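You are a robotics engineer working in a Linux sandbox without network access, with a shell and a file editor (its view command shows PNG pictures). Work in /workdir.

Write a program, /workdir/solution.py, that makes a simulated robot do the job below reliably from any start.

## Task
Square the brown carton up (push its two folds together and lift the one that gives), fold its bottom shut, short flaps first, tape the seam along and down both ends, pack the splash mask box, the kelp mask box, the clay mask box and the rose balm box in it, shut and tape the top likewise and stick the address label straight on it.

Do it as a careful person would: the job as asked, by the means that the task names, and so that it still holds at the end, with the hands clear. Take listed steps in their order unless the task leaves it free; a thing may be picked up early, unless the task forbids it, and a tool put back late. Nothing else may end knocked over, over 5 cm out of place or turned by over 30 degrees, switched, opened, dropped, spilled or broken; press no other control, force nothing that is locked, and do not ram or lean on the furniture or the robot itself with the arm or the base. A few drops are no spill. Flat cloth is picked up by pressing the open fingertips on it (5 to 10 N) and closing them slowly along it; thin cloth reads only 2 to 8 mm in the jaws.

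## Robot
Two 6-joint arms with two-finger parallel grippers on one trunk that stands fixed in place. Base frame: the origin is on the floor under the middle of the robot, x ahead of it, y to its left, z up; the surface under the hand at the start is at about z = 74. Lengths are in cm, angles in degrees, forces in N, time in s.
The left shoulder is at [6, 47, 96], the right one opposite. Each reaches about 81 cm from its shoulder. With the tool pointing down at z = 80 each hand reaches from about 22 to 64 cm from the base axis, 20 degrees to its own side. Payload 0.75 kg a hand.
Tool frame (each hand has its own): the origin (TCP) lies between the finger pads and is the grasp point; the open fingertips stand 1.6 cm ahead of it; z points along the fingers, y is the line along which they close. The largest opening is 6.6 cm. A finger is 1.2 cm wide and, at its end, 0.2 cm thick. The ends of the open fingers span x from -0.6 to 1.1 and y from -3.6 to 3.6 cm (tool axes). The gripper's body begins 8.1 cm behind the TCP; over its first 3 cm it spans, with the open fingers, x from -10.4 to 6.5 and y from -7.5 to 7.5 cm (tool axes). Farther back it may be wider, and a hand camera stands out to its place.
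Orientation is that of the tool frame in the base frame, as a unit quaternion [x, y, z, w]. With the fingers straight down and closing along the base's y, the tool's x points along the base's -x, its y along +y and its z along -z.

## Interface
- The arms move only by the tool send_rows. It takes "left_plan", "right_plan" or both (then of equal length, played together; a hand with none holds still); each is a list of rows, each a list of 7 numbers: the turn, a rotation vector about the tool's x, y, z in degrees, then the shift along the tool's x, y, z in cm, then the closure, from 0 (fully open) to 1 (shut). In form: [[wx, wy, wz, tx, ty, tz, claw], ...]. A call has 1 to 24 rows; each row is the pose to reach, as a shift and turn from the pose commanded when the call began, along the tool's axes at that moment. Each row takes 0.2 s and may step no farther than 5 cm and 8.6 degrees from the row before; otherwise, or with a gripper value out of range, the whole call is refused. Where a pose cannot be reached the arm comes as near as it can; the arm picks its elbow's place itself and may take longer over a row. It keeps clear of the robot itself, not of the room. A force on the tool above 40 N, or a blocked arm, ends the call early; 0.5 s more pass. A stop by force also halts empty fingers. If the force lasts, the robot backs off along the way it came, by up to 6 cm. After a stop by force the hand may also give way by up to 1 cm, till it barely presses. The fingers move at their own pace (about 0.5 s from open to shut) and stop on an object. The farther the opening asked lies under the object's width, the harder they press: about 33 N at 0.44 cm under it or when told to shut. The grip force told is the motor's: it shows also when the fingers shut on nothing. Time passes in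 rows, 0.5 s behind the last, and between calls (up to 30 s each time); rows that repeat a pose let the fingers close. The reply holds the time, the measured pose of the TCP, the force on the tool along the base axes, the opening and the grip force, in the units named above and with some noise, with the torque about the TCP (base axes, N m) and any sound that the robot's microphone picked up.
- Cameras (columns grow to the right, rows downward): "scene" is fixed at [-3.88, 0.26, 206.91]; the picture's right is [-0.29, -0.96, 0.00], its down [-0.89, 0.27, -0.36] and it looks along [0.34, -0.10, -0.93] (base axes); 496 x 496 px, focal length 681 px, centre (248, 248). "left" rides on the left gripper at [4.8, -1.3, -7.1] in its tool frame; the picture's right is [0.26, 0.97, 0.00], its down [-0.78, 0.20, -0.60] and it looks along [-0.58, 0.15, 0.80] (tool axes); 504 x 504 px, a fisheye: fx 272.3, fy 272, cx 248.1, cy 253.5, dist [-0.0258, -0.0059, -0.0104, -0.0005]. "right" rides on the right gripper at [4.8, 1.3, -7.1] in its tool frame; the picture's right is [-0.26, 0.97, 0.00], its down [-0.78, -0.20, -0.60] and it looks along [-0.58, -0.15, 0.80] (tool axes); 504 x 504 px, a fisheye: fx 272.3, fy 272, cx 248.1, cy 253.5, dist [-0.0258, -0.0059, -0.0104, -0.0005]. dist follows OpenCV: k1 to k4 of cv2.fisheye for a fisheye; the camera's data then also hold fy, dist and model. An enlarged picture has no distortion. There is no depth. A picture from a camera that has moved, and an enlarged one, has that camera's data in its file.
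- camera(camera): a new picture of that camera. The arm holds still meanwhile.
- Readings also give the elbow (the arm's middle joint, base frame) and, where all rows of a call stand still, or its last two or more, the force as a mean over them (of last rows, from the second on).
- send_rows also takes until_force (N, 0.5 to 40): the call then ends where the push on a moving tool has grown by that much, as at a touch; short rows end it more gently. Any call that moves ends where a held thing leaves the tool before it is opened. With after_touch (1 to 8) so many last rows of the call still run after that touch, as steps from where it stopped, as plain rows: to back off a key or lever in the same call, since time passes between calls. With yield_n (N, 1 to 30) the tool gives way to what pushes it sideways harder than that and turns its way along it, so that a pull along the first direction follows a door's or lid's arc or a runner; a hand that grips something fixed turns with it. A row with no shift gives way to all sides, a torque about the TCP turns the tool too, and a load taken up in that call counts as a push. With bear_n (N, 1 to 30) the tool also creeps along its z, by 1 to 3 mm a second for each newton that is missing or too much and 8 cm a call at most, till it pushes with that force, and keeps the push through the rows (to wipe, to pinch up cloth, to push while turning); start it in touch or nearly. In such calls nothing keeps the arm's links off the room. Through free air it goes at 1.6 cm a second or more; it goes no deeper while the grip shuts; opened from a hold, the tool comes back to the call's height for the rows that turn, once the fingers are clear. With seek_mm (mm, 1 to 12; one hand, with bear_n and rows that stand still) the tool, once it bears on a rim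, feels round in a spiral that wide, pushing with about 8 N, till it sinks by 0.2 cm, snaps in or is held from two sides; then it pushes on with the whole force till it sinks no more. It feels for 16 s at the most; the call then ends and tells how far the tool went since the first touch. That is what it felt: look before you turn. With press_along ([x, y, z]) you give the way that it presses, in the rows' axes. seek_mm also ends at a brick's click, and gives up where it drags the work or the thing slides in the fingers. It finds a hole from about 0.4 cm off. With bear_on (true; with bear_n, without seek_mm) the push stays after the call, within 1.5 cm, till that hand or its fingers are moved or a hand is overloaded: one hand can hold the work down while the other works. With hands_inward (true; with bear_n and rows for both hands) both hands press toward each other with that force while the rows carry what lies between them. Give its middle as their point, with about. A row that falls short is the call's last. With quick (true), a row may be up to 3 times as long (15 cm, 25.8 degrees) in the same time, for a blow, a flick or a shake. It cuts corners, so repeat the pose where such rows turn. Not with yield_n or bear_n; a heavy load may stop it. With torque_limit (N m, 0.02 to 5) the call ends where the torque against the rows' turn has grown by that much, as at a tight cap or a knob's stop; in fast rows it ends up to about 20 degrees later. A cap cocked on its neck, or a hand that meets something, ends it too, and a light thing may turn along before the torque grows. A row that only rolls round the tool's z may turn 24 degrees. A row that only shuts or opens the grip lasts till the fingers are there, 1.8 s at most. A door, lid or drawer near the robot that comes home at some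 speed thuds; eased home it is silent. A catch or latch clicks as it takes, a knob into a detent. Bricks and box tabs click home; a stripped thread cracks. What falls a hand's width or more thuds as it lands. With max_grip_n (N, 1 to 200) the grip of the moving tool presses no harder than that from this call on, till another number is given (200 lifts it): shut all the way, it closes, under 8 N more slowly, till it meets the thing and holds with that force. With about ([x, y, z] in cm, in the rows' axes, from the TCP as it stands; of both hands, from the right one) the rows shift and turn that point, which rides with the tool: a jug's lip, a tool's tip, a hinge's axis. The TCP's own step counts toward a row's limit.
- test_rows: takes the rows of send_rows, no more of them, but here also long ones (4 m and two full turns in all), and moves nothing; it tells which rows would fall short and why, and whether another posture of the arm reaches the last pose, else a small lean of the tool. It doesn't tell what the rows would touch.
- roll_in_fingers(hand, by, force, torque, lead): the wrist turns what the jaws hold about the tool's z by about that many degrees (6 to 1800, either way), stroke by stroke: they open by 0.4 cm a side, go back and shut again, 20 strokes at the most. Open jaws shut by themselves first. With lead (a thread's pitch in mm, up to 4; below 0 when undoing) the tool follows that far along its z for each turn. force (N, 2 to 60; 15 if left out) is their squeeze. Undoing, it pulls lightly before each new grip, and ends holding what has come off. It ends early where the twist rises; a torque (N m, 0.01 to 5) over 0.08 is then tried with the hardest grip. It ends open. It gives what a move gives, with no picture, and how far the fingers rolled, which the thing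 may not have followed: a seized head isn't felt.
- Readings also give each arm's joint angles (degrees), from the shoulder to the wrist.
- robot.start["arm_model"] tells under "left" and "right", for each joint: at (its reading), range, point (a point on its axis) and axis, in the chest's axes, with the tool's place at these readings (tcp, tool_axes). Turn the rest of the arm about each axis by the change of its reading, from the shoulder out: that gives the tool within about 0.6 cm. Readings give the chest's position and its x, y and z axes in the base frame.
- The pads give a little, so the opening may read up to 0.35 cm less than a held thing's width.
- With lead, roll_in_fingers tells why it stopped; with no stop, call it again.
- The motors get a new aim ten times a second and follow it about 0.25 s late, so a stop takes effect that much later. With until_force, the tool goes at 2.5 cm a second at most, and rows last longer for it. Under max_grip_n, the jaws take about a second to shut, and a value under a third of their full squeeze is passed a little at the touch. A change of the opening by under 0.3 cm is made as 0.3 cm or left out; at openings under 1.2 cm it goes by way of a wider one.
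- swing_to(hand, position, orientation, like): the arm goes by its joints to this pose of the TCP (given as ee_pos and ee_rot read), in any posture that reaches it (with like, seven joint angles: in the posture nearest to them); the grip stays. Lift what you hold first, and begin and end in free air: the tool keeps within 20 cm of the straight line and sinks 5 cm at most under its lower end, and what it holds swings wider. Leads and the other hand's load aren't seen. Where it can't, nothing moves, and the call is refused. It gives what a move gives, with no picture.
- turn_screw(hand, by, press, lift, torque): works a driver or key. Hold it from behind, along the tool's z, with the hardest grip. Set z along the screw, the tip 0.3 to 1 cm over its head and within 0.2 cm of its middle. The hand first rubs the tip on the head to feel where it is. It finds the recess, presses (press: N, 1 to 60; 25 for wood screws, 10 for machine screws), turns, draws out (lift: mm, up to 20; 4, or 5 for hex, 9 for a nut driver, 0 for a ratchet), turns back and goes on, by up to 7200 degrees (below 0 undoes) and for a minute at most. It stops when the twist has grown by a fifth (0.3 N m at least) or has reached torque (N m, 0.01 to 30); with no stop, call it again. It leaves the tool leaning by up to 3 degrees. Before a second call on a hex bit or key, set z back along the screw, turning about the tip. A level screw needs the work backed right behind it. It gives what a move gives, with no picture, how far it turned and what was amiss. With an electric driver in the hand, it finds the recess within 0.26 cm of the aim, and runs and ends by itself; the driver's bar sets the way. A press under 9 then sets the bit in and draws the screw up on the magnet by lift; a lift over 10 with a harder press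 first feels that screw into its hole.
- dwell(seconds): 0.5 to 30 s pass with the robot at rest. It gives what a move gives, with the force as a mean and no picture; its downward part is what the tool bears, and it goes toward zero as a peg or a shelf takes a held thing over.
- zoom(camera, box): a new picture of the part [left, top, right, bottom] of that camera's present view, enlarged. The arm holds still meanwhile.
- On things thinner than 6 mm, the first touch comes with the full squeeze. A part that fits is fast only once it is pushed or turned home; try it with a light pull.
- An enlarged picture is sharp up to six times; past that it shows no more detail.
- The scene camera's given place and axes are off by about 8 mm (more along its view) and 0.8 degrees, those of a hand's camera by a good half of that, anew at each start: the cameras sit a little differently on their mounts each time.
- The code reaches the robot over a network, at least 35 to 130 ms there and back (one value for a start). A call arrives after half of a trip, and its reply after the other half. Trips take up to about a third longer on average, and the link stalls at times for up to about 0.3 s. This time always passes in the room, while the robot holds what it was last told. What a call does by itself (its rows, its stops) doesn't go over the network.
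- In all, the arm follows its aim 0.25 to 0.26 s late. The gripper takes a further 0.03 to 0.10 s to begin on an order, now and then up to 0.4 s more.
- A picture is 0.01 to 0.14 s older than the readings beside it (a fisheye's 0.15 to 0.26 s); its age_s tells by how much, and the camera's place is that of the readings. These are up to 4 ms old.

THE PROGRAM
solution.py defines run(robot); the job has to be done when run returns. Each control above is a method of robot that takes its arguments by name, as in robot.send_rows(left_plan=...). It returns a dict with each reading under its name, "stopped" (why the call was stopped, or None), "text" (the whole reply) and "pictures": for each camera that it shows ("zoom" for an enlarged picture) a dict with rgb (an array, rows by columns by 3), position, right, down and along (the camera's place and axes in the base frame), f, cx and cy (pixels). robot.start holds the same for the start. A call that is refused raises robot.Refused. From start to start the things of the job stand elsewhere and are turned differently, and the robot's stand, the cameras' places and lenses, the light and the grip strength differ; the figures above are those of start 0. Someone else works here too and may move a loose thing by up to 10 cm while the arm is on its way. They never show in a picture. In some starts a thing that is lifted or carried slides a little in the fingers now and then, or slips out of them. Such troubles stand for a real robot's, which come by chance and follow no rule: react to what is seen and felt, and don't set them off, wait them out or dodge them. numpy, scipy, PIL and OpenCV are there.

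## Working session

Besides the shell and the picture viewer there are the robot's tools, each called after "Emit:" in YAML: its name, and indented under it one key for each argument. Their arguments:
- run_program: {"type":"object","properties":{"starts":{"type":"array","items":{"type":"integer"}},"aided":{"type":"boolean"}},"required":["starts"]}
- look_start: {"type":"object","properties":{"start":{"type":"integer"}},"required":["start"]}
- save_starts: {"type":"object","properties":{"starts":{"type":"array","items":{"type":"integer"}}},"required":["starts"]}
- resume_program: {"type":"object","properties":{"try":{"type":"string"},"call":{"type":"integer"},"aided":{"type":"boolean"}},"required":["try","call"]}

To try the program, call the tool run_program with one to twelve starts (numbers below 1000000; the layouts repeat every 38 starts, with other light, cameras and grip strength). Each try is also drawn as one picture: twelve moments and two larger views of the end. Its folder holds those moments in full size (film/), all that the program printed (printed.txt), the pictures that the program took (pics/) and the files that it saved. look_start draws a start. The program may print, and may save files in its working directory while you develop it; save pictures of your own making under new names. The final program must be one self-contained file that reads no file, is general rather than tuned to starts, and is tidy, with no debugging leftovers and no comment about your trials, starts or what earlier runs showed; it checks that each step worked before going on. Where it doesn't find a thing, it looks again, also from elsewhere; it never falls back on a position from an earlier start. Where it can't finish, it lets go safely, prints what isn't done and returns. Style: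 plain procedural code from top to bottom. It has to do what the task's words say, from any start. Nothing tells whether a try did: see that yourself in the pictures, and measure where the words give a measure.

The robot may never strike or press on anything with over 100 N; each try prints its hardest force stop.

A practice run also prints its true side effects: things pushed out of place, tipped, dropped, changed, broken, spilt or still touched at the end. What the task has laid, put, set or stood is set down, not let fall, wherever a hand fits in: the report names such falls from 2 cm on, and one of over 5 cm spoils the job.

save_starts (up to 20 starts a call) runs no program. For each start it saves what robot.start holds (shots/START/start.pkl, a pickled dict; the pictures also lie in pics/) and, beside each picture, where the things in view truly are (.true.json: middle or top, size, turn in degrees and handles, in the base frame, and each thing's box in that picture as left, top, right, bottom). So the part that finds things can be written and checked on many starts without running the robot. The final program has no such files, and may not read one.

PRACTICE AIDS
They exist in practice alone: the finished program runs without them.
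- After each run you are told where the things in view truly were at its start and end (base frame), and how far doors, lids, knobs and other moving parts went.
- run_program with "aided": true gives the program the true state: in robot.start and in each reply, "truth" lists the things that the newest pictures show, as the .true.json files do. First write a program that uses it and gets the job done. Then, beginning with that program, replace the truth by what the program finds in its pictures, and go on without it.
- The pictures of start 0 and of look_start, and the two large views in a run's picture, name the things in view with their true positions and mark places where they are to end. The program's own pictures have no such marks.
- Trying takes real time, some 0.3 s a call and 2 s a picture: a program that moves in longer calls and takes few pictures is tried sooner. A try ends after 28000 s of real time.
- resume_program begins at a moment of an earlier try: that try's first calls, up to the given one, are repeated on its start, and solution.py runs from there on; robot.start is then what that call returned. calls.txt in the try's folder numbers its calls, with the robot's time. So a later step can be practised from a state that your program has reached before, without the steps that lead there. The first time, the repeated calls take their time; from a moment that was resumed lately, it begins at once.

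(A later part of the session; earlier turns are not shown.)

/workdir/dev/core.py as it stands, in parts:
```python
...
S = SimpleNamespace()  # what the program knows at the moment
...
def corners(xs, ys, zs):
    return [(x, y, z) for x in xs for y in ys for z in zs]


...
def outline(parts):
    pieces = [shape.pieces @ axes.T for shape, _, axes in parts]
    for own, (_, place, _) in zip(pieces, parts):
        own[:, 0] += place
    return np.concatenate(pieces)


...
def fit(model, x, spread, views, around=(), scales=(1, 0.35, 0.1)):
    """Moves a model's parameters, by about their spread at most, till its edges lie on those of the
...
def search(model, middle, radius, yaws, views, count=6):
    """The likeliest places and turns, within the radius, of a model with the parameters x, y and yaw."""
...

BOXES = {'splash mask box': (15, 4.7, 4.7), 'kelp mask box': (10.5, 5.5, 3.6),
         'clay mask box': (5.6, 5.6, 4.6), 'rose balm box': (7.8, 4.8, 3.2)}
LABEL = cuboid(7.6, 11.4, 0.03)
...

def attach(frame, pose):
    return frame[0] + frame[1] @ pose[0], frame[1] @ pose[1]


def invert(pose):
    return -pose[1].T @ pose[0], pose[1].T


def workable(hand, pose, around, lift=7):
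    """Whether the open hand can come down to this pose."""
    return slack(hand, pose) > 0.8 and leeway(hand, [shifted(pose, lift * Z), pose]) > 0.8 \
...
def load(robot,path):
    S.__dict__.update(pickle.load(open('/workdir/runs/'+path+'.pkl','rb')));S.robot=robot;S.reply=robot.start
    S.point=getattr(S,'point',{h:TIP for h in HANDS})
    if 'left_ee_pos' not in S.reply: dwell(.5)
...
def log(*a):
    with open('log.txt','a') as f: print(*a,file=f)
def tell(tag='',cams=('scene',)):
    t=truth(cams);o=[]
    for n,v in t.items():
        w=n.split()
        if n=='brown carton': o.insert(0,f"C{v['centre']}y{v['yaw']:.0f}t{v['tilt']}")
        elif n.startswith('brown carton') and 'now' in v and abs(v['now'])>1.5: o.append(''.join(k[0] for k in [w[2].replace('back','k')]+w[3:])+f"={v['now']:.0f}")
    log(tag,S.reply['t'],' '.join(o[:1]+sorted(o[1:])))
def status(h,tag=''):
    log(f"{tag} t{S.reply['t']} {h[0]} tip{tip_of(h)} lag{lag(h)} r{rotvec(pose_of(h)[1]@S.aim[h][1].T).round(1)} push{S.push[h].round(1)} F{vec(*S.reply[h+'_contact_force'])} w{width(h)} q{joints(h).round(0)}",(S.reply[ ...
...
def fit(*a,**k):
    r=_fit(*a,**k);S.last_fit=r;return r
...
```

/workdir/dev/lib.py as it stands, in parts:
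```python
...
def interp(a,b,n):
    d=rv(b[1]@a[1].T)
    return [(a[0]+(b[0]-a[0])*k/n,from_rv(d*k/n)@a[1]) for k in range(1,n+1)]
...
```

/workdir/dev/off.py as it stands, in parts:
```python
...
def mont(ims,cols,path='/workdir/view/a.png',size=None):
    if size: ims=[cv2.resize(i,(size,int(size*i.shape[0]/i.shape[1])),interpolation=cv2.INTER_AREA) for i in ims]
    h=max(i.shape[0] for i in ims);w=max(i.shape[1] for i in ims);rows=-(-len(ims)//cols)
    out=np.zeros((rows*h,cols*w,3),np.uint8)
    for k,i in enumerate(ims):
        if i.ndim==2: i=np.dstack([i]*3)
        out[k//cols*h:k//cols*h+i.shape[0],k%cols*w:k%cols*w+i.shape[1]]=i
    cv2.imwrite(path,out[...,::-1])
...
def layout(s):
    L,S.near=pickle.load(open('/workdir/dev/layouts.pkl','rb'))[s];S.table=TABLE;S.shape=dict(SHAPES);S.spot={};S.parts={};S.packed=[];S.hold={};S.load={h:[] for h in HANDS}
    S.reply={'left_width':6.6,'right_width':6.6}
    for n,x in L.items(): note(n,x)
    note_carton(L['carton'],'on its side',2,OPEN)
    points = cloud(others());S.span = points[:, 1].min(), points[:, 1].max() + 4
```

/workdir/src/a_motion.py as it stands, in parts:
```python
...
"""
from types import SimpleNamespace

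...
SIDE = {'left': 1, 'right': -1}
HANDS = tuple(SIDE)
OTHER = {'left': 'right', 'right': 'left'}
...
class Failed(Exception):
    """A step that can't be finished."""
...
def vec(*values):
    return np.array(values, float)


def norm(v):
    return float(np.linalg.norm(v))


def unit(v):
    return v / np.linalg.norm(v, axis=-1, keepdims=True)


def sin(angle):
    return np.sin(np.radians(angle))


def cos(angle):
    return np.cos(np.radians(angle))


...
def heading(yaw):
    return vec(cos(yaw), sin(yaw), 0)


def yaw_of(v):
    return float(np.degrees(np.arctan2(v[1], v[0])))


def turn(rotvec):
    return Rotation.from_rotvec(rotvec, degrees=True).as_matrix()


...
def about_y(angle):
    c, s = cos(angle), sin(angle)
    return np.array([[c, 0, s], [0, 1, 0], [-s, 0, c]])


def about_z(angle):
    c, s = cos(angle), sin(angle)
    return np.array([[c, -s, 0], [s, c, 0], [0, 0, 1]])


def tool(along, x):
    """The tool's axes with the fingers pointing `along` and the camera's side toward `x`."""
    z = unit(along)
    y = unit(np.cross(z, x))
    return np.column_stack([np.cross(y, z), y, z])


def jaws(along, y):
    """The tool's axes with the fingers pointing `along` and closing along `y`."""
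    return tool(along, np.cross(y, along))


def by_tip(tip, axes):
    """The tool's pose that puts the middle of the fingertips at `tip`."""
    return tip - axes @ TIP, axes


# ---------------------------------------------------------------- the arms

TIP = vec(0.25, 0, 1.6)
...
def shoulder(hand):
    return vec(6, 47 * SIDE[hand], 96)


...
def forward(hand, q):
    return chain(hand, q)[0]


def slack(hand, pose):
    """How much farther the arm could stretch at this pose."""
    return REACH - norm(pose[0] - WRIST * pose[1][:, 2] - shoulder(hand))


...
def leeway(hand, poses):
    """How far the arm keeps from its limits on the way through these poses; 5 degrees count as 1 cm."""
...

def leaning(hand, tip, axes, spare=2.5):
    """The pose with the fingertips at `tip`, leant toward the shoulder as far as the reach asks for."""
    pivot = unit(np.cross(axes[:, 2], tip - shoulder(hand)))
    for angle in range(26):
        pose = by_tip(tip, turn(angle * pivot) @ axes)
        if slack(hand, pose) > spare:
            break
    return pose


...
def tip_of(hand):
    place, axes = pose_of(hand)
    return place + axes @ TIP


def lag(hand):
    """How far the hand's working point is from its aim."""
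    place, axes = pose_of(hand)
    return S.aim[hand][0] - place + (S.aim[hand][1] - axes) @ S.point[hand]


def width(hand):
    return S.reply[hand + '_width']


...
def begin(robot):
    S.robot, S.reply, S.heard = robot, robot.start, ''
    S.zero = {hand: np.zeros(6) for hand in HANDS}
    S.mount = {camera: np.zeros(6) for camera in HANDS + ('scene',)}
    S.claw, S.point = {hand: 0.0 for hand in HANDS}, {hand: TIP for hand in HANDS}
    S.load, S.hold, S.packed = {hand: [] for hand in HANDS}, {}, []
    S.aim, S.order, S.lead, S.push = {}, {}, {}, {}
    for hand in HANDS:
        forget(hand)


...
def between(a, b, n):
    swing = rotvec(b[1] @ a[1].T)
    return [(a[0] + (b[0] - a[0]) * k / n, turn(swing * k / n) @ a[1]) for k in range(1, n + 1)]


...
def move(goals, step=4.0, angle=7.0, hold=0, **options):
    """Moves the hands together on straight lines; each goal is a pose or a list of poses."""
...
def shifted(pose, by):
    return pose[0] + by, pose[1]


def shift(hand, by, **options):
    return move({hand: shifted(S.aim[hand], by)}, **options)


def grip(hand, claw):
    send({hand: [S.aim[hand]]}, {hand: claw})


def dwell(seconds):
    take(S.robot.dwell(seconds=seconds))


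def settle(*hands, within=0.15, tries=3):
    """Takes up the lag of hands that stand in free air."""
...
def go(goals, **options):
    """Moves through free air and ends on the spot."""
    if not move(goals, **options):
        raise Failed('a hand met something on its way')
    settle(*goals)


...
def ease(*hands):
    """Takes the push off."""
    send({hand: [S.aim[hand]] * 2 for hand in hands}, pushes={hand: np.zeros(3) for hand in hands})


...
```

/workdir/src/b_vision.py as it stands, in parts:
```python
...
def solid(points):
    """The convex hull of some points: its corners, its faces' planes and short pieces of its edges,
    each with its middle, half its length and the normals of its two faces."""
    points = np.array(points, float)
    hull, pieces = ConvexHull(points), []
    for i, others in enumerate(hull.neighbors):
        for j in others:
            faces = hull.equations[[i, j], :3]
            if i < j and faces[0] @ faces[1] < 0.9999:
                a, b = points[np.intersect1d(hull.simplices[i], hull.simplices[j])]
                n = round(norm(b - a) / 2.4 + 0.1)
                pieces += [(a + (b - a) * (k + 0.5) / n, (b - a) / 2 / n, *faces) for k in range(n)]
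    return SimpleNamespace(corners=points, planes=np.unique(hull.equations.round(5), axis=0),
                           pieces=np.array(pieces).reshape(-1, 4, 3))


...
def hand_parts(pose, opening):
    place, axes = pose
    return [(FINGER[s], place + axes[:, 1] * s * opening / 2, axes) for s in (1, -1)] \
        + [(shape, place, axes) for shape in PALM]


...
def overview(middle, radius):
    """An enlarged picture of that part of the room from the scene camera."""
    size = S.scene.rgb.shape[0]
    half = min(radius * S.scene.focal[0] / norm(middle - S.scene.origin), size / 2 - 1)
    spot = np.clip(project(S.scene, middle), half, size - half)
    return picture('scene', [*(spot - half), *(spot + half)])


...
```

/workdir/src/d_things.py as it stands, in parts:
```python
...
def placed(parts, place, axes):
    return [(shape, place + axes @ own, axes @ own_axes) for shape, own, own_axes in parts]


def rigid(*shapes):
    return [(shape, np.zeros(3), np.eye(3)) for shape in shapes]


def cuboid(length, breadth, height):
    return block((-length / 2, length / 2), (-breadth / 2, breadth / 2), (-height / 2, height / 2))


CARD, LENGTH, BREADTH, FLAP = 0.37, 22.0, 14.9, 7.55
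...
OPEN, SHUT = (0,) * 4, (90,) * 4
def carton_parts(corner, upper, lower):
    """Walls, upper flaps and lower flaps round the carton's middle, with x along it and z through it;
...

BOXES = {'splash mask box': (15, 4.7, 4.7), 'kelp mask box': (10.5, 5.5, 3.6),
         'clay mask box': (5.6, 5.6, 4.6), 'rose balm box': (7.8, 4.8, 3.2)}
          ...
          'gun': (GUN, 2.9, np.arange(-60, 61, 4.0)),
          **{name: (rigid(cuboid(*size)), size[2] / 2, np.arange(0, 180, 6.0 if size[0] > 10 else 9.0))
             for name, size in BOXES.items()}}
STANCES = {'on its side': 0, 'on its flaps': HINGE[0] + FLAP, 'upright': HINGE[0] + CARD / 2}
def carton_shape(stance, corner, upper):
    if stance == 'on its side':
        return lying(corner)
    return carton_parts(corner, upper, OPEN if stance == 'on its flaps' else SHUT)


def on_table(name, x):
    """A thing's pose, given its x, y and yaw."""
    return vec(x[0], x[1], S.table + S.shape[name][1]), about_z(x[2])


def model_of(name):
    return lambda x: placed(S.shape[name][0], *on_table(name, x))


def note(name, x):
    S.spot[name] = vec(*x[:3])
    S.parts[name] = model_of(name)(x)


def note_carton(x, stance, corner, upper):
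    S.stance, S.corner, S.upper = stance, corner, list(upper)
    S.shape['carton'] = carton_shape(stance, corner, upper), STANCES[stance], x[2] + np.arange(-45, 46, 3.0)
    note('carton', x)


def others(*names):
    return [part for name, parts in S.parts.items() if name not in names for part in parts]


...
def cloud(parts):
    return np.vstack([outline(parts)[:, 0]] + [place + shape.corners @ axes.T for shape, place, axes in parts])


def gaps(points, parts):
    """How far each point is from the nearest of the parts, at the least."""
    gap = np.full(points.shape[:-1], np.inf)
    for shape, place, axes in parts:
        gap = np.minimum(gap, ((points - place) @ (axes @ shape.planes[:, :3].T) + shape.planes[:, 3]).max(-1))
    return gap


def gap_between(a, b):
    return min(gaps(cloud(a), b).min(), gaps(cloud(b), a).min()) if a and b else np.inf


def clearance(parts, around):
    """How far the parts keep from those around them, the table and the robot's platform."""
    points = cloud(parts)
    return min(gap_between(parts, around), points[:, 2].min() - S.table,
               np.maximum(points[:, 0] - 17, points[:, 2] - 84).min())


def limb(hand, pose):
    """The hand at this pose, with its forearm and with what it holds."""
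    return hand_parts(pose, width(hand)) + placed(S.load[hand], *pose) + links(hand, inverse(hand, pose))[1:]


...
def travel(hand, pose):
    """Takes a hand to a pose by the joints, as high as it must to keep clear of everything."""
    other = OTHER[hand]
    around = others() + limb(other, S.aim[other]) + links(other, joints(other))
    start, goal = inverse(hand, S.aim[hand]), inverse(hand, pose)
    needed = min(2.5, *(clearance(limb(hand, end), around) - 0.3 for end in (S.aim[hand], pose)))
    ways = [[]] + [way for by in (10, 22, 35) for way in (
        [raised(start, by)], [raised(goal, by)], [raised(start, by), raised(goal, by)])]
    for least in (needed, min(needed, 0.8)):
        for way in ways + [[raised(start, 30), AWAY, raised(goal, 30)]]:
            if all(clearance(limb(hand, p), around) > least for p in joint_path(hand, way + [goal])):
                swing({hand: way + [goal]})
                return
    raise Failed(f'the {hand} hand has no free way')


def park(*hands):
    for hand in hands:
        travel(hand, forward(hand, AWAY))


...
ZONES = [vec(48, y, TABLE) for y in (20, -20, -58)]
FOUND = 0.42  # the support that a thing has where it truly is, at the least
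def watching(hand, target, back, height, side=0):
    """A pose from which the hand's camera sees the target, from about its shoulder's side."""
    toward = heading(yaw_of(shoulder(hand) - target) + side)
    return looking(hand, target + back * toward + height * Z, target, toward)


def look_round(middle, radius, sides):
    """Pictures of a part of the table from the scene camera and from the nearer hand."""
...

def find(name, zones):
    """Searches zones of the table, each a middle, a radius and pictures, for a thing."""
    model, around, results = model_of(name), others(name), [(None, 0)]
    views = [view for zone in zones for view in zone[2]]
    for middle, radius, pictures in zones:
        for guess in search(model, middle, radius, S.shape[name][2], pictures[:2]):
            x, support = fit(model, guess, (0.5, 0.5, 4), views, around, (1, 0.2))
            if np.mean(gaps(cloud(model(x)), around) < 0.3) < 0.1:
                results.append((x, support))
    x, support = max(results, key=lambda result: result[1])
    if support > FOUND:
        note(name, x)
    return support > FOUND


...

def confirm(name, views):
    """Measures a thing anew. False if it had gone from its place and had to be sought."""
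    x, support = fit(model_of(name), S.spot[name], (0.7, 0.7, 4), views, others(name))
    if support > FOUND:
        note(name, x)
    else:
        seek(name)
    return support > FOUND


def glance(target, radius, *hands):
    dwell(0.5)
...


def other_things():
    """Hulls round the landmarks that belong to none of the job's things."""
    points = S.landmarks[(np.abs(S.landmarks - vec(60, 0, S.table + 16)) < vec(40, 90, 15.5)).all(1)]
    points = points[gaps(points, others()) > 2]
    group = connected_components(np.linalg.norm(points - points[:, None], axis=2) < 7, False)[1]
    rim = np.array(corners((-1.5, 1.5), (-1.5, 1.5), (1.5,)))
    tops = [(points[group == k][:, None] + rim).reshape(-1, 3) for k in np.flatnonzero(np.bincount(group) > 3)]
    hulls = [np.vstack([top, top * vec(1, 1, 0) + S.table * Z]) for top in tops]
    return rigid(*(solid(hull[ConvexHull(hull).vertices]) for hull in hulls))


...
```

View /workdir/view/a.png

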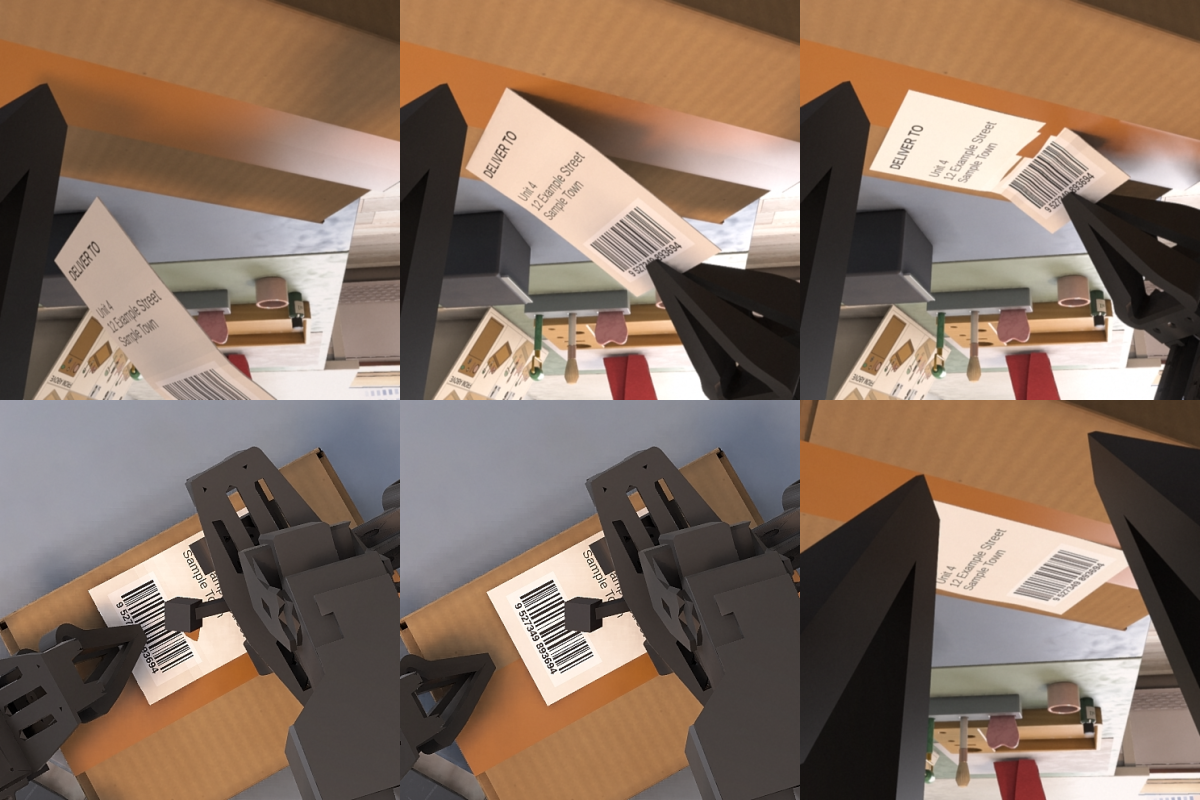

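```bash
cd /workdir
for r in 074 077 078; do grep -E "^see|true|level|out" runs/${r}_start24/log.txt | sed 's/  */ /g' | cut -c1-130 | head -12; echo; done
cat > /tmp/t.py <<'E'
exec(open('/workdir/dev/off.py').read())
ims=[]
for s in range(38):
    layout(s)
    im=np.full((190,330,3),255,np.uint8)
    def px(p): return np.round(np.column_stack([(50-p[:,1])*2.5,(85-p[:,0])*2.5])).astype(np.int32)
    cv2.line(im,*map(tuple,px(np.array([[S.near,60],[S.near,-90]]))),(0,0,0))
    for n,parts in S.parts.items():
        for sh,p,a in parts:
            c={'carton':(220,170,90),'gun':(255,60,0),'feeder':(60,60,60),'splash mask box':(0,150,255),'kelp mask box':(0,160,0),'clay mask box':(170,170,0),'rose balm box':(255,120,200)}[n]
            cv2.fillConvexPoly(im,cv2.convexHull(px(p+sh.corners@a.T)),c)
    cv2.drawMarker(im,tuple(px(np.array([[38,-10.5]]))[0]),(0,0,0),0,6)
    cv2.putText(im,str(s),(3,14),0,.5,(0,0,0));ims.append(im)
mont(ims,6)
E
python3 /tmp/t.py
```

```text
level {'left': np.float64(0.0533258841037052), 'right': np.float64(-0.06256911963197109)}
out {'left': np.float64(-0.5238844611804332), 'right': np.float64(-0.4843652479168863)}
see 309.2 [ 45.44 -2.75 -89.18] corner 93.0 [0 0 0 0] 0.56
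 true 309.2 C[45.7, -2.5, 74.2]y-89t0 kw=88 lw=92 rw=92
see 344.4 [ 40.46 -9.93 -37.43] corner 88.0 [ 0. -0. -3. 0.] 0.58
 true 344.4 C[35.9, -15.7, 87.1]y-37t90 kw=92 lw=88 rw=88

see 381.7 [ 39.34 -10.06 -50.65] corner 91.9 [-17. -0. -27. -0.] 0.65
 true 381.7 C[33.9, -15.0, 87.1]y-50t90 fbf=-18 kbf=-25 kw=88 lw=92 rw=92
 ! 452.9 {'left hand out of reach, approached as far as the arm can': 'row 3 (row 3: the arm is stretched; short by 0.3 cm and 0.0
see 463.7 [ 39.6 -9.96 -51. ] corner 90.1 [-18. 91. -26. 83.] 0.69
 true 463.7 C[34.0, -14.8, 87.1]y-50t90 fbf=-18 kbf=-25 kw=90 lbf=92 lw=90 rbf=92 rw=90
 ! 475.9 {'left hand out of reach, approached as far as the arm can': 'row 2 (row 2: the arm is stretched; short by 1.0 cm and 0.0
see 536.8 [ 45.15 -6.42 -47.35] corner 87.6 [-14. 90. -26. 83.] 0.72
 true 536.8 C[39.6, -11.3, 87.1]y-47t90 fbf=-14 kbf=-24 kw=93 lbf=91 lw=87 rbf=91 rw=87

see 536.9 [ 40.4 -9.24 -46.26] corner 87.6 [53. 91. 53. 83.] 0.68
 true 536.9 C[34.9, -14.2, 87.1]y-46t90 fbf=53 kbf=53 kw=93 lbf=91 lw=87 rbf=92 rw=87
```

View /workdir/view/a.png

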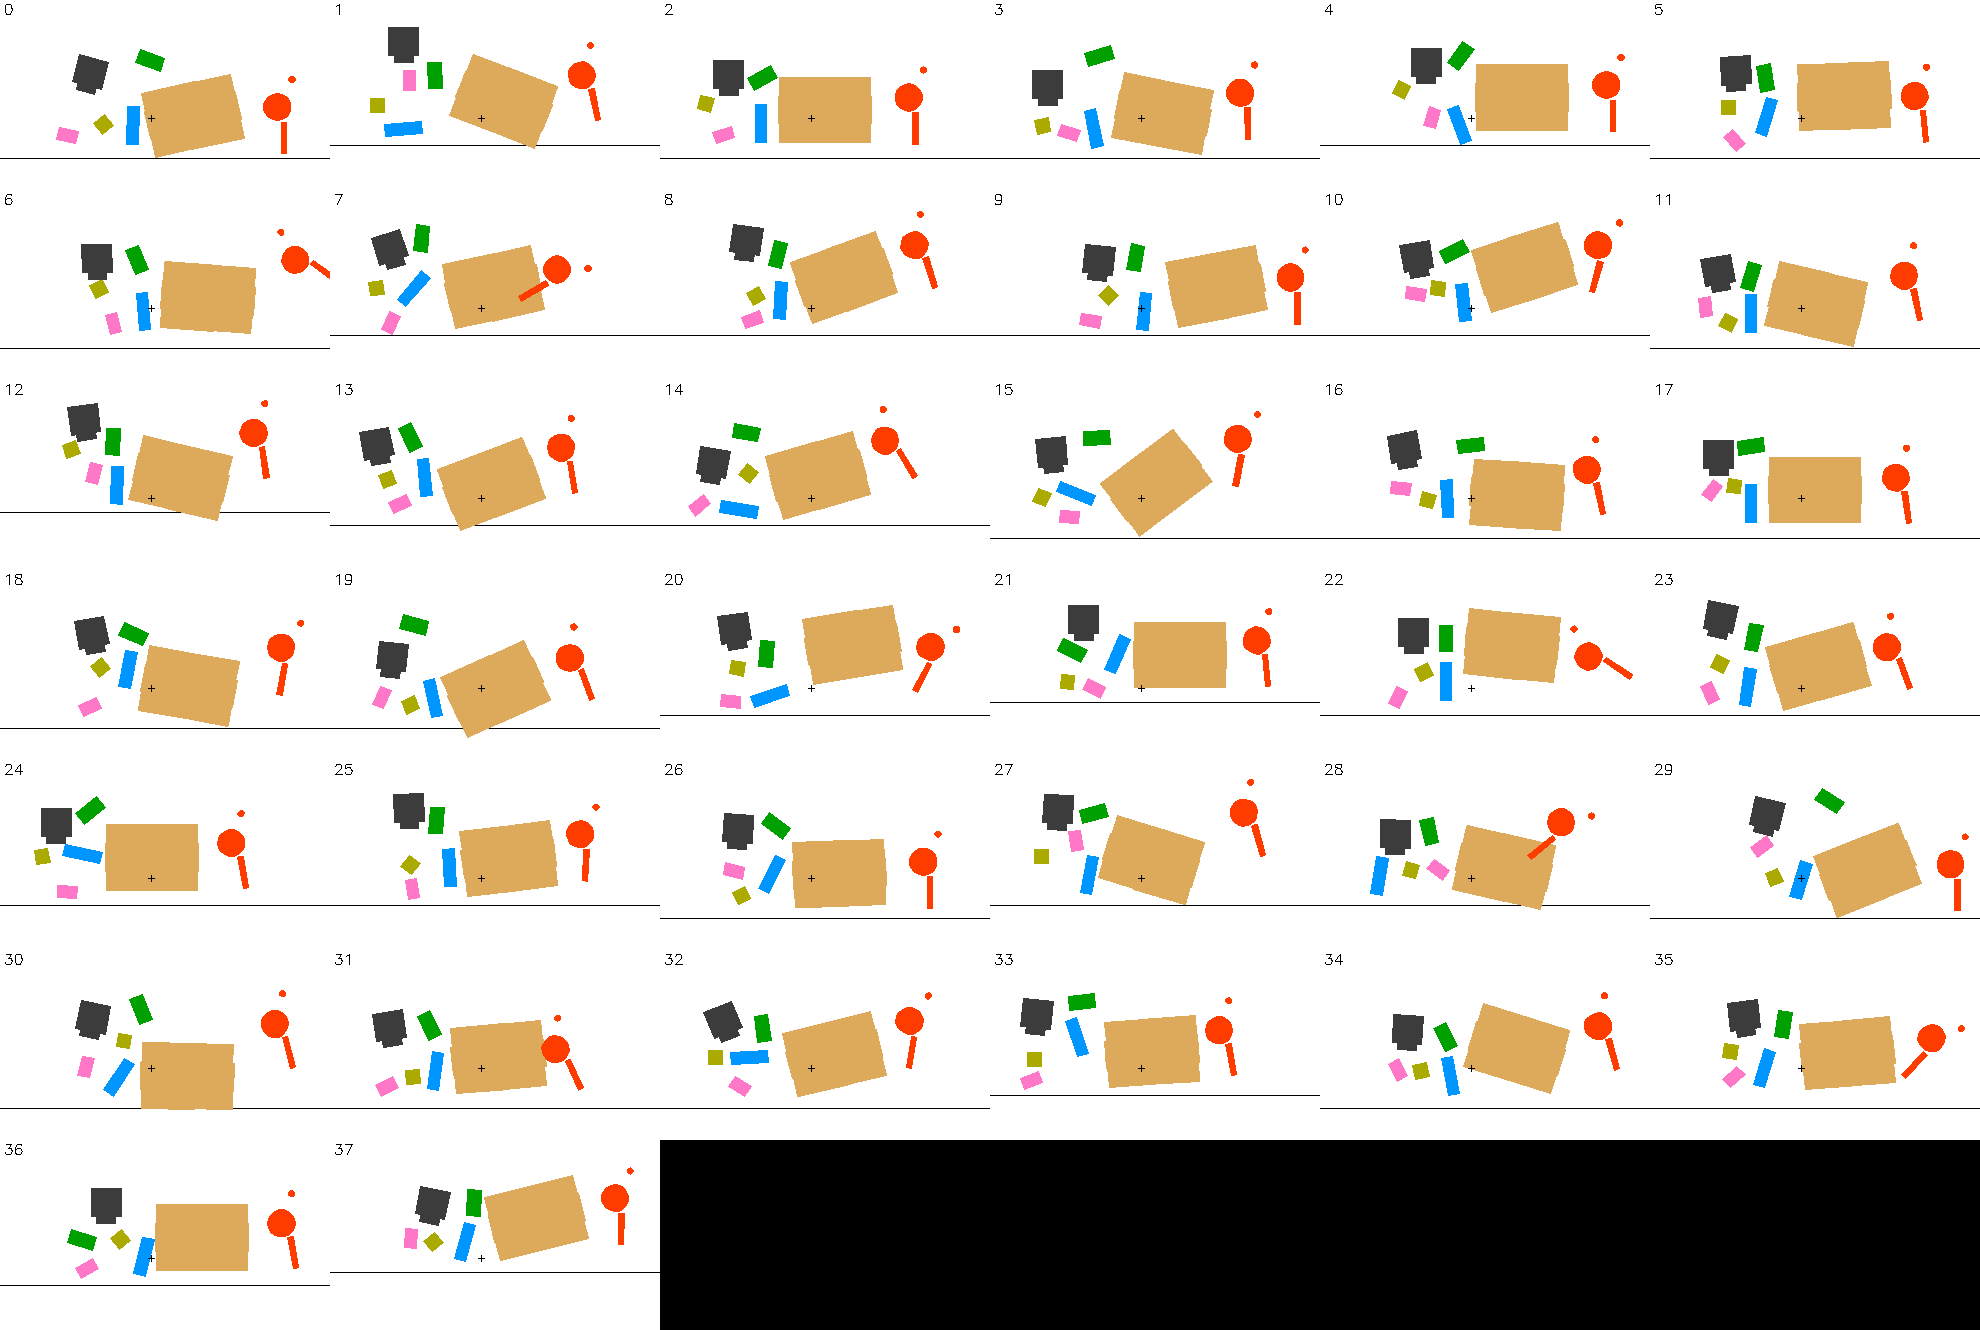

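```bash
cd /workdir; cp -r src dev/src_ctx9; python3 - <<'E'
def sub(p,a,b):
    s=open(p).read();assert s.count(a)==1,(p,a,s.count(a));open(p,'w').write(s.replace(a,b))
p='src/a_motion.py'
sub(p,'''def leaning(hand, tip, axes, spare=2.5):''','''def leaning(hand, tip, axes, spare=2.5, most=25):''')
sub(p,'for angle in range(26):','for angle in range(most + 1):')
sub(p,'''# ---------------------------------------------------------------- the arms
''','''def attach(frame, pose):
    return frame[0] + frame[1] @ pose[0], frame[1] @ pose[1]


def invert(pose):
    return -pose[1].T @ pose[0], pose[1].T


# ---------------------------------------------------------------- the arms
''')
sub(p,'''    S.load, S.hold, S.packed = {hand: [] for hand in HANDS}, {}, []
''','''    S.load, S.hold, S.packed, S.carrying = {hand: [] for hand in HANDS}, {}, [], {}
''')
p='src/b_vision.py'
sub(p,'''    return SimpleNamespace(corners=points, planes=np.unique(hull.equations.round(5), axis=0),
                           pieces=np.array(pieces).reshape(-1, 4, 3))''','''    pieces, middle = np.array(pieces).reshape(-1, 4, 3), points.mean(0)
    return SimpleNamespace(corners=points, planes=np.unique(hull.equations.round(5), axis=0), pieces=pieces,
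                           points=np.vstack([points, pieces[:, 0]]), middle=middle,
                           radius=np.linalg.norm(points - middle, axis=1).max())''')
p='src/d_things.py'
sub(p,'''    return np.vstack([outline(parts)[:, 0]] + [place + shape.corners @ axes.T for shape, place, axes in parts])''',
'''    return np.vstack([place + shape.points @ axes.T for shape, place, axes in parts])''')
sub(p,'''def gap_between(a, b):
    return min(gaps(cloud(a), b).min(), gaps(cloud(b), a).min()) if a and b else np.inf
''','''def gap_between(a, b):
    """How far two lists of parts are apart; more than 6 cm counts as 6."""
    one, other = (np.array([[*(place + axes @ shape.middle), shape.radius] for shape, place, axes in parts])
                  .reshape(-1, 4) for parts in (a, b))
    near = np.linalg.norm(one[:, None, :3] - other[:, :3], axis=2) < one[:, 3:] + other[:, 3] + 6
    a, b = list(compress(a, near.any(1))), list(compress(b, near.any(0)))
    return min(6, gaps(cloud(a), b).min(), gaps(cloud(b), a).min()) if a else 6
''')
sub('src/a_motion.py','from types import','from itertools import compress, islice, permutations, product\nfrom types import')
sub(p,'''    needed = min(2.5, *(clearance(limb(hand, end), around) - 0.3 for end in (S.aim[hand], pose)))
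''','''    room = [clearance(limb(hand, forward(hand, q)), around) for q in (start, goal)]
    needed = min(2.8, *room) - 0.3
''')
sub(p,'''    for least in (needed, min(needed, 0.8)):''','''    for least in (needed, min(needed, 0.8)) if room[1] > -0.5 else ():''')
sub(p,'''def on_table(name, x):''','''def size_of(name):
    """A box's length, breadth and height as it lies."""
    return np.ptp(S.shape[name][0][0][0].corners, axis=0)


def standing(x, stance):
    """The carton's pose in that stance, given its x, y and yaw."""
    return vec(x[0], x[1], S.table + STANCES[stance]), about_z(x[2])


def on_table(name, x):''')
sub(p,'''BOXES = {'splash''','''def box_shape(size):
    return rigid(cuboid(*size)), size[2] / 2, np.arange(0, 180, 6.0 if size[0] > 10 else 9.0)


BOXES = {'splash''')
sub(p,'''          **{name: (rigid(cuboid(*size)), size[2] / 2, np.arange(0, 180, 6.0 if size[0] > 10 else 9.0))
             for name, size in BOXES.items()}}''','''          **{name: box_shape(size) for name, size in BOXES.items()}}''')
s=open(p).read()
a=s.index('def find(name, zones):');b=s.index('def confirm(')
s=s[:a]+'''def find(name, zones, shapes=()):
    """Searches zones of the table, each a middle, a radius and pictures, for a thing; it may also lie
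    as in one of the other shapes."""
    model, around, results = model_of(name), others(name), [(0, None, S.shape[name])]
    views = [view for zone in zones for view in zone[2]]
    for shape, (middle, radius, pictures) in product([S.shape[name], *shapes], zones):
        S.shape[name] = shape
        for guess in search(model, middle, radius, shape[2], pictures[:2]):
            x, support = fit(model, guess, (0.5, 0.5, 4), views, around, (1, 0.2))
            if np.mean(gaps(cloud(model(x)), around) < 0.3) < 0.1 and support > FOUND:
                results.append((support, x, shape))
    support, x, S.shape[name] = max(results, key=lambda result: result[0])
    log('find', name, x, '%.2f' % support) #dev
    if support:
        note(name, x)
    return support > 0


def seek(name, shapes=()):
    """Looks for a thing near where it was, then all over the table from other sides."""
    if name in S.spot and find(name, [look_round(vec(*S.spot[name][:2], S.table), 16, (-50, 50))], shapes):
        return
    if not find(name, [look_round(middle, 24, (0, 80, -80)) for middle in ZONES], shapes):
        raise Failed(f'the {name} is not to be seen')


'''+s[b:]
s=s.replace('''def other_things():''','''def review(names):
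    """Makes sure that these things are still where they were."""
    park(*HANDS)
    for name in names:
        confirm(name, [overview(on_table(name, S.spot[name])[0], 20)])


def other_things():''')
open(p,'w').write(s)
E
cat > src/e_boxes.py <<'E'


# ---------------------------------------------------------------- moving the boxes

def workable(hand, pose, around, opening=6.4):
    """Whether the hand can come down to this pose."""
    return slack(hand, pose) > 0.8 and leeway(hand, [shifted(pose, 7 * Z), pose]) > 0.8 \
        and clearance(hand_parts(pose, opening), around) > 0.2


def holds(hand, size):
    return abs(width(hand) - size + 0.15) < 0.6


def box_grips(name, tilts=(0, 15, 30, 42)):
    """Ways to hold a box, each a hand and its pose in the box's frame, the handiest first."""
    length, breadth, height = size_of(name)
    return [(hand, by_tip((height / 2 - dip) * Z, about_z(yaw) @ about_y(tilt) @ tool(-Z, X)))
            for dip in (2.2, 1.5) for tilt in sorted({*tilts, *(-vec(*tilts))}, key=abs)
            for yaw in range(0, 360, 90 if length == breadth else 180) for hand in HANDS]


def picking_pose(name, x, hand, hold, around):
    """The hand's pose on a box that stands at x, rolled if need be: the box then follows the jaws."""
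    tip, (_, breadth, height) = hold[0] + hold[1] @ TIP, size_of(name)
    dip, pivot = height / 2 - tip[2], np.cross(Z, hold[1][:, 1])
    for roll in (0, 8, -8, 16, -16, 24, -24):
        if breadth + dip * abs(sin(roll)) < 6.15 and dip - breadth / 2 * abs(sin(roll)) > 0.7:
            own = by_tip(tip - dip * sin(roll) / 2 * hold[1][:, 1], turn(roll * pivot) @ hold[1])
            pose = attach(on_table(name, x), own)
            if workable(hand, pose, around):
                return pose
    return None


def approach(name, hand, pose):
    """Brings the hand near a pose on a thing and measures the thing from there. Returns the pose,
    corrected, or None if the thing has been moved."""
    seen = on_table(name, S.spot[name])
    travel(hand, shifted(pose, 7 * Z))
    if confirm(name, glance(seen[0], 20, hand)) and norm(S.spot[name][:2] - seen[0][:2]) < 1.5:
        return attach(on_table(name, S.spot[name]), attach(invert(seen), pose))
    return None


def pick(name, hand, hold):
    """Takes a box up. False if it had moved or was missed."""
    park(OTHER[hand])
    grip(hand, 0)
    pose = approach(name, hand, picking_pose(name, S.spot[name], hand, hold, others(name)))
    if not pose:
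        return False
    go({hand: shifted(pose, -3.5 * pose[1][:, 2])})
    if move({hand: pose}, step=1.2) and lag(hand)[2] > -0.6:
        settle(hand)
        grip(hand, 1)
        if holds(hand, size_of(name)[1]):
            S.hold[hand], S.load[hand], S.carrying[hand] = hold, placed(S.shape[name][0], *invert(hold)), name
            del S.parts[name]
            shift(hand, 7 * Z, step=2.5)
            return True
    status(hand, 'missed') #dev
    grip(hand, 0)
    shift(hand, 7 * Z)
    return False


def let_go(hand, claw=0):
    S.load[hand], S.point[hand] = [], TIP
    S.carrying.pop(hand, None)
    grip(hand, claw)


def carry(name, hand, pose):
    """Takes the held box to a pose of the hand. False if it slipped out; it is then looked for."""
    try:
        if holds(hand, size_of(name)[1]):
            travel(hand, pose)
    except Failed:
        dwell(1)
        if holds(hand, size_of(name)[1]):
            raise
    if holds(hand, size_of(name)[1]):
        return True
    status(hand, 'LOST') #dev
    note(name, vec(*tip_of(hand)[:2], S.spot[name][2]))
    del S.parts[name]
    let_go(hand)
    seek(name, [box_shape(size) for size in set(permutations(BOXES[name])) if size[0] >= size[1] and size[2] < 6])
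    return False


def set_down(name, hand, x):
    """Stands the held box on the table at x, y and yaw."""
    pose = attach(on_table(name, x), S.hold[hand])
    if carry(name, hand, shifted(pose, 7 * Z)):
        go({hand: shifted(pose, 2.5 * Z)})
        move({hand: shifted(pose, -0.2 * Z)}, step=0.8)
        let_go(hand)
        shift(hand, 7 * Z)
        note(name, x)
        confirm(name, glance(pose[0], 18, hand))


def free_spots(name, keep_out):
    """Where a box could stand, the best first: roomy, near a hand and near where it is."""
    grid = np.stack(np.meshgrid(np.arange(S.near - 10, 76, 0.5), np.arange(S.span[0] - 10, S.span[1] + 10, 0.5),
                                S.table + vec(0.5, size_of(name)[2]), indexing='ij'), -1)
    spots = np.array(list(product(np.arange(S.near + 2, 64, 1.5), np.arange(*S.span, 1.5), range(0, 360, 30))))
    base = np.array(corners(*(np.linspace(-size / 2, size / 2, 2 + int(size / 2)) for size in size_of(name)[:2]), [0]))
    points = np.einsum('nij,pj->npi', turn(spots[:, 2:] * Z), base)[..., :2] + spots[:, None, :2]
    cell = np.round((points - grid[0, 0, 0, :2]) * 2).astype(int)
    free, roomy = (gaps(grid, [part for part in parts if cloud([part])[:, 2].min() < S.table + 8]).min(2)
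                   [cell[..., 0], cell[..., 1]].min(1) for parts in (keep_out, others(name)))
    far = np.min([np.linalg.norm(spots[:, :2] - shoulder(hand)[:2], axis=1) for hand in HANDS], axis=0)
    cost = np.maximum(far - 52, 0) - 3 * np.minimum(roomy, 4.5) - np.minimum(free, 4) \
        + 0.2 * np.linalg.norm(spots[:, :2] - S.spot[name][:2], axis=1)
    keep = (free > 1.2) & (roomy > 1.2) & (points[..., 0].min(1) > S.near - 0.5) & (points[..., 1].max(1) < S.span[1])
    return spots[keep][np.argsort(cost[keep])]


def grips_at(name, x):
    around = others(name)
    return [way for way in box_grips(name) if picking_pose(name, x, *way, around)]


def shift_box(name, keep_out, suits=None):
    """Tries to move a box to a free spot that suits. False if there is none that it can be taken to."""
    around, ways = others(name), grips_at(name, S.spot[name])
    for x in free_spots(name, keep_out)[:1500] if ways else ():
        way = next((way for way in ways if workable(way[0], attach(on_table(name, x), way[1]), around)), None)
        if way and (not suits or suits(name, x)):
            log('shift', name, way[0], S.spot[name], x, 'lasting' if suits else '') #dev
            if pick(name, *way):
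                set_down(name, way[0], x)
            return True
    return False


def dragging_pose(name, hand, x):
    """The shut fingertips on top of a box, from the shoulder's side."""
    top = on_table(name, x)[0] + (size_of(name)[2] / 2 + 0.2) * Z
    return leaning(hand, top, jaws(heading(yaw_of(top - shoulder(hand))) * sin(30) - cos(30) * Z, Z), 1.5)


def drag_box(name):
    """Tries to draw a box that can't be picked up to where it can be. False if there is no way."""
    start, around = S.spot[name], others(name)
    for distance, yaw, hand in product((5, 8, 11, 15), (180, 160, 200, 140, 220, 120, 240, 95, 265), HANDS):
        spots = [start + distance * share * heading(yaw) for share in np.linspace(0, 1, 5)]
        if all(workable(hand, dragging_pose(name, hand, x), around, 0) for x in spots[::2]) \
                and gap_between([model_of(name)(x)[0] for x in spots[1:]], around) > 0.8 \
                and all(grips_at(name, x) for x in spots[3:]):
            log('drag', name, hand, start, spots[-1]) #dev
            park(OTHER[hand])
            grip(hand, 0)
            pose = approach(name, hand, dragging_pose(name, hand, start))
            if pose:
                grip(hand, 1)
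                go({hand: shifted(pose, 1.2 * Z)})
                move({hand: pose}, step=0.5, hold=2, pushes={hand: -3 * Z})
                move({hand: dragging_pose(name, hand, spots[-1])}, step=1, hold=1)
                ease(hand)
                shift(hand, 7 * Z)
                note(name, spots[-1])
                grip(hand, 0)
                confirm(name, glance(on_table(name, spots[-1])[0], 18, hand))
            return True
    return False
E
cat > src/f_carton.py <<'E'


# ---------------------------------------------------------------- watching the carton

def carton_frame():
    return on_table('carton', S.spot['carton'])


def watch():
    """Pictures of the carton from the scene camera and from both hands."""
    middle = cloud(S.parts['carton']).mean(0)
    for hand in HANDS:
        travel(hand, watching(hand, middle, 30, 26))
        grip(hand, 0)
    return glance(middle, 24, *HANDS)


def carton_model(x):
    """The carton's parts, given its x, y, yaw and corner and the angles of its upper flaps."""
    return placed(carton_shape(S.stance, x[3], x[4:]), *on_table('carton', x))


def fit_carton(x, flaps, views):
    """Fits the carton's body, then each of these upper flaps from all angles, then the whole."""
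    x, around = np.array(x), others('carton')
    firm = [i for i in range(12) if i - 4 not in flaps]
    x[:4] = fit(lambda y: [carton_model(np.r_[y, x[4:]])[i] for i in firm], x[:4], (1.2, 1.2, 4, 3), views, around)[0]
    body = [carton_model(x)[i] for i in firm]
    for k in flaps:
        tries = [fit(lambda y: carton_model(np.r_[x[:4], [y[0]] * 4])[4 + k:5 + k], [angle], [5], views, body, (1, 0.3))
                 for angle in [x[4 + k], *range(-60, 110, 12)]]
        x[4 + k] = max(tries, key=lambda t: t[1] - abs(t[0][0] - x[4 + k]) / 600)[0][0]
    return fit(carton_model, x, (0.3, 0.3, 1, 1) + (1.5 if flaps else 0.01,) * 4, views, around, (1, 0.3))


def see_carton(flaps=(), changes=(0, -12, 12)):
    """Measures the carton's place and corner and the angles of these upper flaps. If it isn't as
    expected it is sought nearby, with its corner changed by so much."""
    for _ in range(2):
        views, expected = watch(), np.r_[S.spot['carton'], S.corner, S.upper]
        results = [fit_carton(expected, flaps, views)]
        for corner in S.corner + vec(*changes):
            if max(support for _, support in results) < 0.47:
                guesses = search(lambda y: carton_model(np.r_[y, corner, S.upper]), expected, 12,
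                                 S.shape['carton'][2], views, 2)
                results += [fit_carton(np.r_[guess, corner, S.upper], flaps, views) for guess in guesses]
        x, support = max(results, key=lambda result: result[1])
        S.last_fit = x, support #dev
        if support > 0.34:
            note_carton(x, S.stance, x[3], x[4:])
            return views
    raise Failed('the carton does not look as it should')


# ---------------------------------------------------------------- squaring the carton

def dragging_ways(start, end):
    """The open fingertips on the flat carton: one hand to slide it, or both to turn it as well."""
    spots = {'right': 7.5} if abs(end[2] - start[2]) < 1 else {'left': -6, 'right': 21}
    frames = [standing(start + (end - start) * share, 'on its side') for share in np.linspace(0, 1, 4)]
    return {hand: [leaning(hand, place + axes @ vec(along, 0, 0.9), tool(-Z, -axes[:, 1]), 2, 10)
                   for place, axes in frames] for hand, along in spots.items()}


def drag_carton(x):
    """Slides the flat carton over the table under the fingertips."""
    seen = S.spot['carton']
    ways = dragging_ways(seen, x)
    park(*(set(HANDS) - set(ways)))
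    for hand, way in ways.items():
        grip(hand, 0)
        travel(hand, shifted(way[0], 9 * Z))
    if not confirm('carton', glance(carton_frame()[0], 28, *ways)) or norm(S.spot['carton'] - seen) > 2:
        return
    go({hand: shifted(way[0], 1.2 * Z) for hand, way in ways.items()})
    move({hand: way[0] for hand, way in ways.items()}, step=0.5, hold=2, pushes={hand: -7 * Z for hand in ways})
    for k in (1, 2, 3):
        move({hand: way[k] for hand, way in ways.items()}, step=1.2, angle=3, hold=2 * (k == 3),
             pushes={hand: -7 * Z + 3 * unit(way[3][0] - way[0][0]) for hand, way in ways.items()})
    for hand in ways: status(hand, 'dragged') #dev
    note('carton', x)
    ease(*ways)
    move({hand: shifted(S.aim[hand], 9 * Z) for hand in ways})
    see_carton(changes=(0,))


def fold_pose(frame, hand, corner, out=0.0, up=0.0):
    """A fingertip against the hand's fold of the carton, which stands open by that corner."""
    s = SIDE[hand]
    pitch = np.interp(corner, (45, 60), (66, 44)) if hand == 'left' else 64
    along = s * cos(pitch) * X - sin(pitch) * Z
    tip = -LENGTH / 2 * X if hand == 'left' else LENGTH / 2 * X + BREADTH * vec(cos(corner), 0, sin(corner) - sin(2))
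    tip = tip - s * (0.95 + out) * X + (0.85 * cos(pitch) + up + (0.12 if hand == 'left' else 0.4)) * Z
    return leaning(hand, frame[0] + frame[1] @ tip, frame[1] @ tool(along, -s * X), most=6)


def touch_table(poses):
    """How far over these poses the hands meet the table."""
    go({hand: shifted(pose, 1.2 * Z) for hand, pose in poses.items()})
    move({hand: shifted(pose, -0.4 * Z) for hand, pose in poses.items()}, step=0.3, hold=2,
         pushes={hand: -3 * Z for hand in poses})
    found = {hand: tip_of(hand) - pose[0] - pose[1] @ TIP for hand, pose in poses.items()}
    move({hand: shifted(pose, 1.2 * Z) for hand, pose in poses.items()}, pushes={hand: 0 * Z for hand in poses})
    return {hand: offset[2] for hand, offset in found.items()}


LIFT = (2, 4, 7, 10, 14, 20, 30, 45, 60, 75, 86), (18, 18, 18, 18, 14, 10, 8, 6, 6, 5, 4)  # corners and pushes


def lift_fold():
    """Pushes the carton's two folds together and lifts the right one till the walls stand square."""
    for hand in HANDS:
        grip(hand, 1)
        travel(hand, fold_pose(carton_frame(), hand, 2, 2, 9))
    seen, first = S.spot['carton'], S.corner if S.corner > 6 else 2
    if not confirm('carton', glance(carton_frame()[0], 28, *HANDS)) or norm(S.spot['carton'] - seen) > 2:
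        return
    frame = carton_frame()
    u = frame[1][:, 0]
    level = touch_table({'left': fold_pose(frame, 'left', 2, 1.8, -0.12),
                         'right': fold_pose(frame, 'right', 2, 1.8, -0.4)})
    go({hand: fold_pose(frame, hand, first, 1.2, level[hand]) for hand in HANDS}, step=0.4)
    move({hand: fold_pose(frame, hand, first, -1, level[hand]) for hand in HANDS}, step=0.3, hold=1)
    out = {hand: -1 + SIDE[hand] * lag(hand) @ u if first == 2 else -0.5 for hand in HANDS}
    log('level', vec(*level.values()), 'out', vec(*out.values())) #dev
    for corner in [first] + [corner for corner in LIFT[0] if corner > first]:
        goals = {hand: fold_pose(frame, hand, corner, out[hand], level[hand]) for hand in HANDS}
        push = np.interp(corner, *LIFT) * unit(goals['left'][0] - goals['right'][0])
        lifted = move(goals, step=0.5 if corner < 20 else 1, angle=4, hold=3 if corner == 2 else 0,
                      pushes={'left': -(push @ u) * u, 'right': push}) and min(lag(h)[2] for h in HANDS) > -2.5
        if corner in (2, 14, 86) or not lifted: status('left', corner); status('right'); tell() #dev
        if not lifted:
            break
    move({'left': [fold_pose(frame, 'left', corner, 3, 1), fold_pose(frame, 'left', corner, 12, 18)]},
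         pushes={'left': 0 * Z})
    if lifted:
        for corner, push in ((100, 5), (115, 4), (134, 4)):
            move({'right': [fold_pose(frame, 'right', a, out['right'], level['right']) for a in (corner - 7, corner)]},
                 step=0.8, pushes={'right': -push * Z - 0.2 * push * u * (corner < 120)})
        status('right'); tell() #dev
        dwell(20)
        move({'right': [fold_pose(frame, 'right', a, out['right'], level['right']) for a in range(128, 94, -8)]},
             step=0.8, pushes={'right': -2 * Z})
    shift('right', 3 * (Z if lifted else u), step=0.5, pushes={'right': 0 * Z})
    shift('right', 8 * Z)
    note_carton(S.spot['carton'], 'on its side', 90, OPEN)
    see_carton(changes=(0, -88, -12, 12, -24, -36, -48, -60, -72))


# ---------------------------------------------------------------- standing it on its flaps

FLAP_GRIP = vec(-3, 0, 4.8), jaws(vec(sin(42), 0, -cos(42)), Y)


def standing_way(start, corner, end):
    """The left hand's poses that take the carton from its side onto its flaps, and the carton's."""
    first = attach(start, (BREADTH / 2 * vec(cos(corner), 0, sin(corner)) + CARD * Z, np.column_stack([X, Z, -Y])))
    parts = carton_parts(corner, OPEN, OPEN)
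    points, frames = cloud(parts), [first]
    for place, axes in [first] + between(first, end, 8):
        frames.append((vec(*place[:2], S.table + 3 - (points @ axes[2]).min()), axes))
    place, axes = parts[6][1:]
    way = [attach(frame, attach((place, axes * vec(-1, -1, 1)), FLAP_GRIP)) for frame in frames + [end]]
    return [shifted(way[0], -7 * way[0][1][:, 2]), *way, shifted(way[-1], 3 * Z - 7 * way[-1][1][:, 2])], frames


def stand_carton(x):
    """Turns the carton from its side onto its top flaps by the upper one of its bottom flaps."""
    for _ in range(3):
        way = standing_way(carton_frame(), S.corner, standing(x, 'on its flaps'))[0]
        park('right')
        grip('left', 0.3)
        travel('left', way[0])
        go({'left': way[1]}, step=2)
        grip('left', 1)
        status('left', 'pinched') #dev
        if 0.08 < width('left') < 0.9:
            move({'left': way[2:-2]}, step=2, angle=5)
            settle('left')
            move({'left': shifted(way[-2], -0.2 * Z)}, step=0.8)
            status('left', 'down'); tell() #dev
            grip('left', 0.3)
            move({'left': way[-1]})
            note_carton(x, 'on its flaps', S.corner, OPEN)
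            see_carton(flaps=range(4))
            return
        grip('left', 0.3)
        move({'left': way[0]})
        see_carton()
    raise Failed('the fingers miss the flap')
E
grep -n "pinched" runs/074_start24/log.txt | cut -c1-220
```

```text
25:pinched t325.2 l tip[36.65 -0.44 89.78] lag[-0.27  0.46 -0.93] r[-1.6 -0.8 -0. ] push[0. 0. 0.] F[-0.4  2.1  5.3] w0.36 q[  67.   31.  117. -148.   52.   74.] 
```

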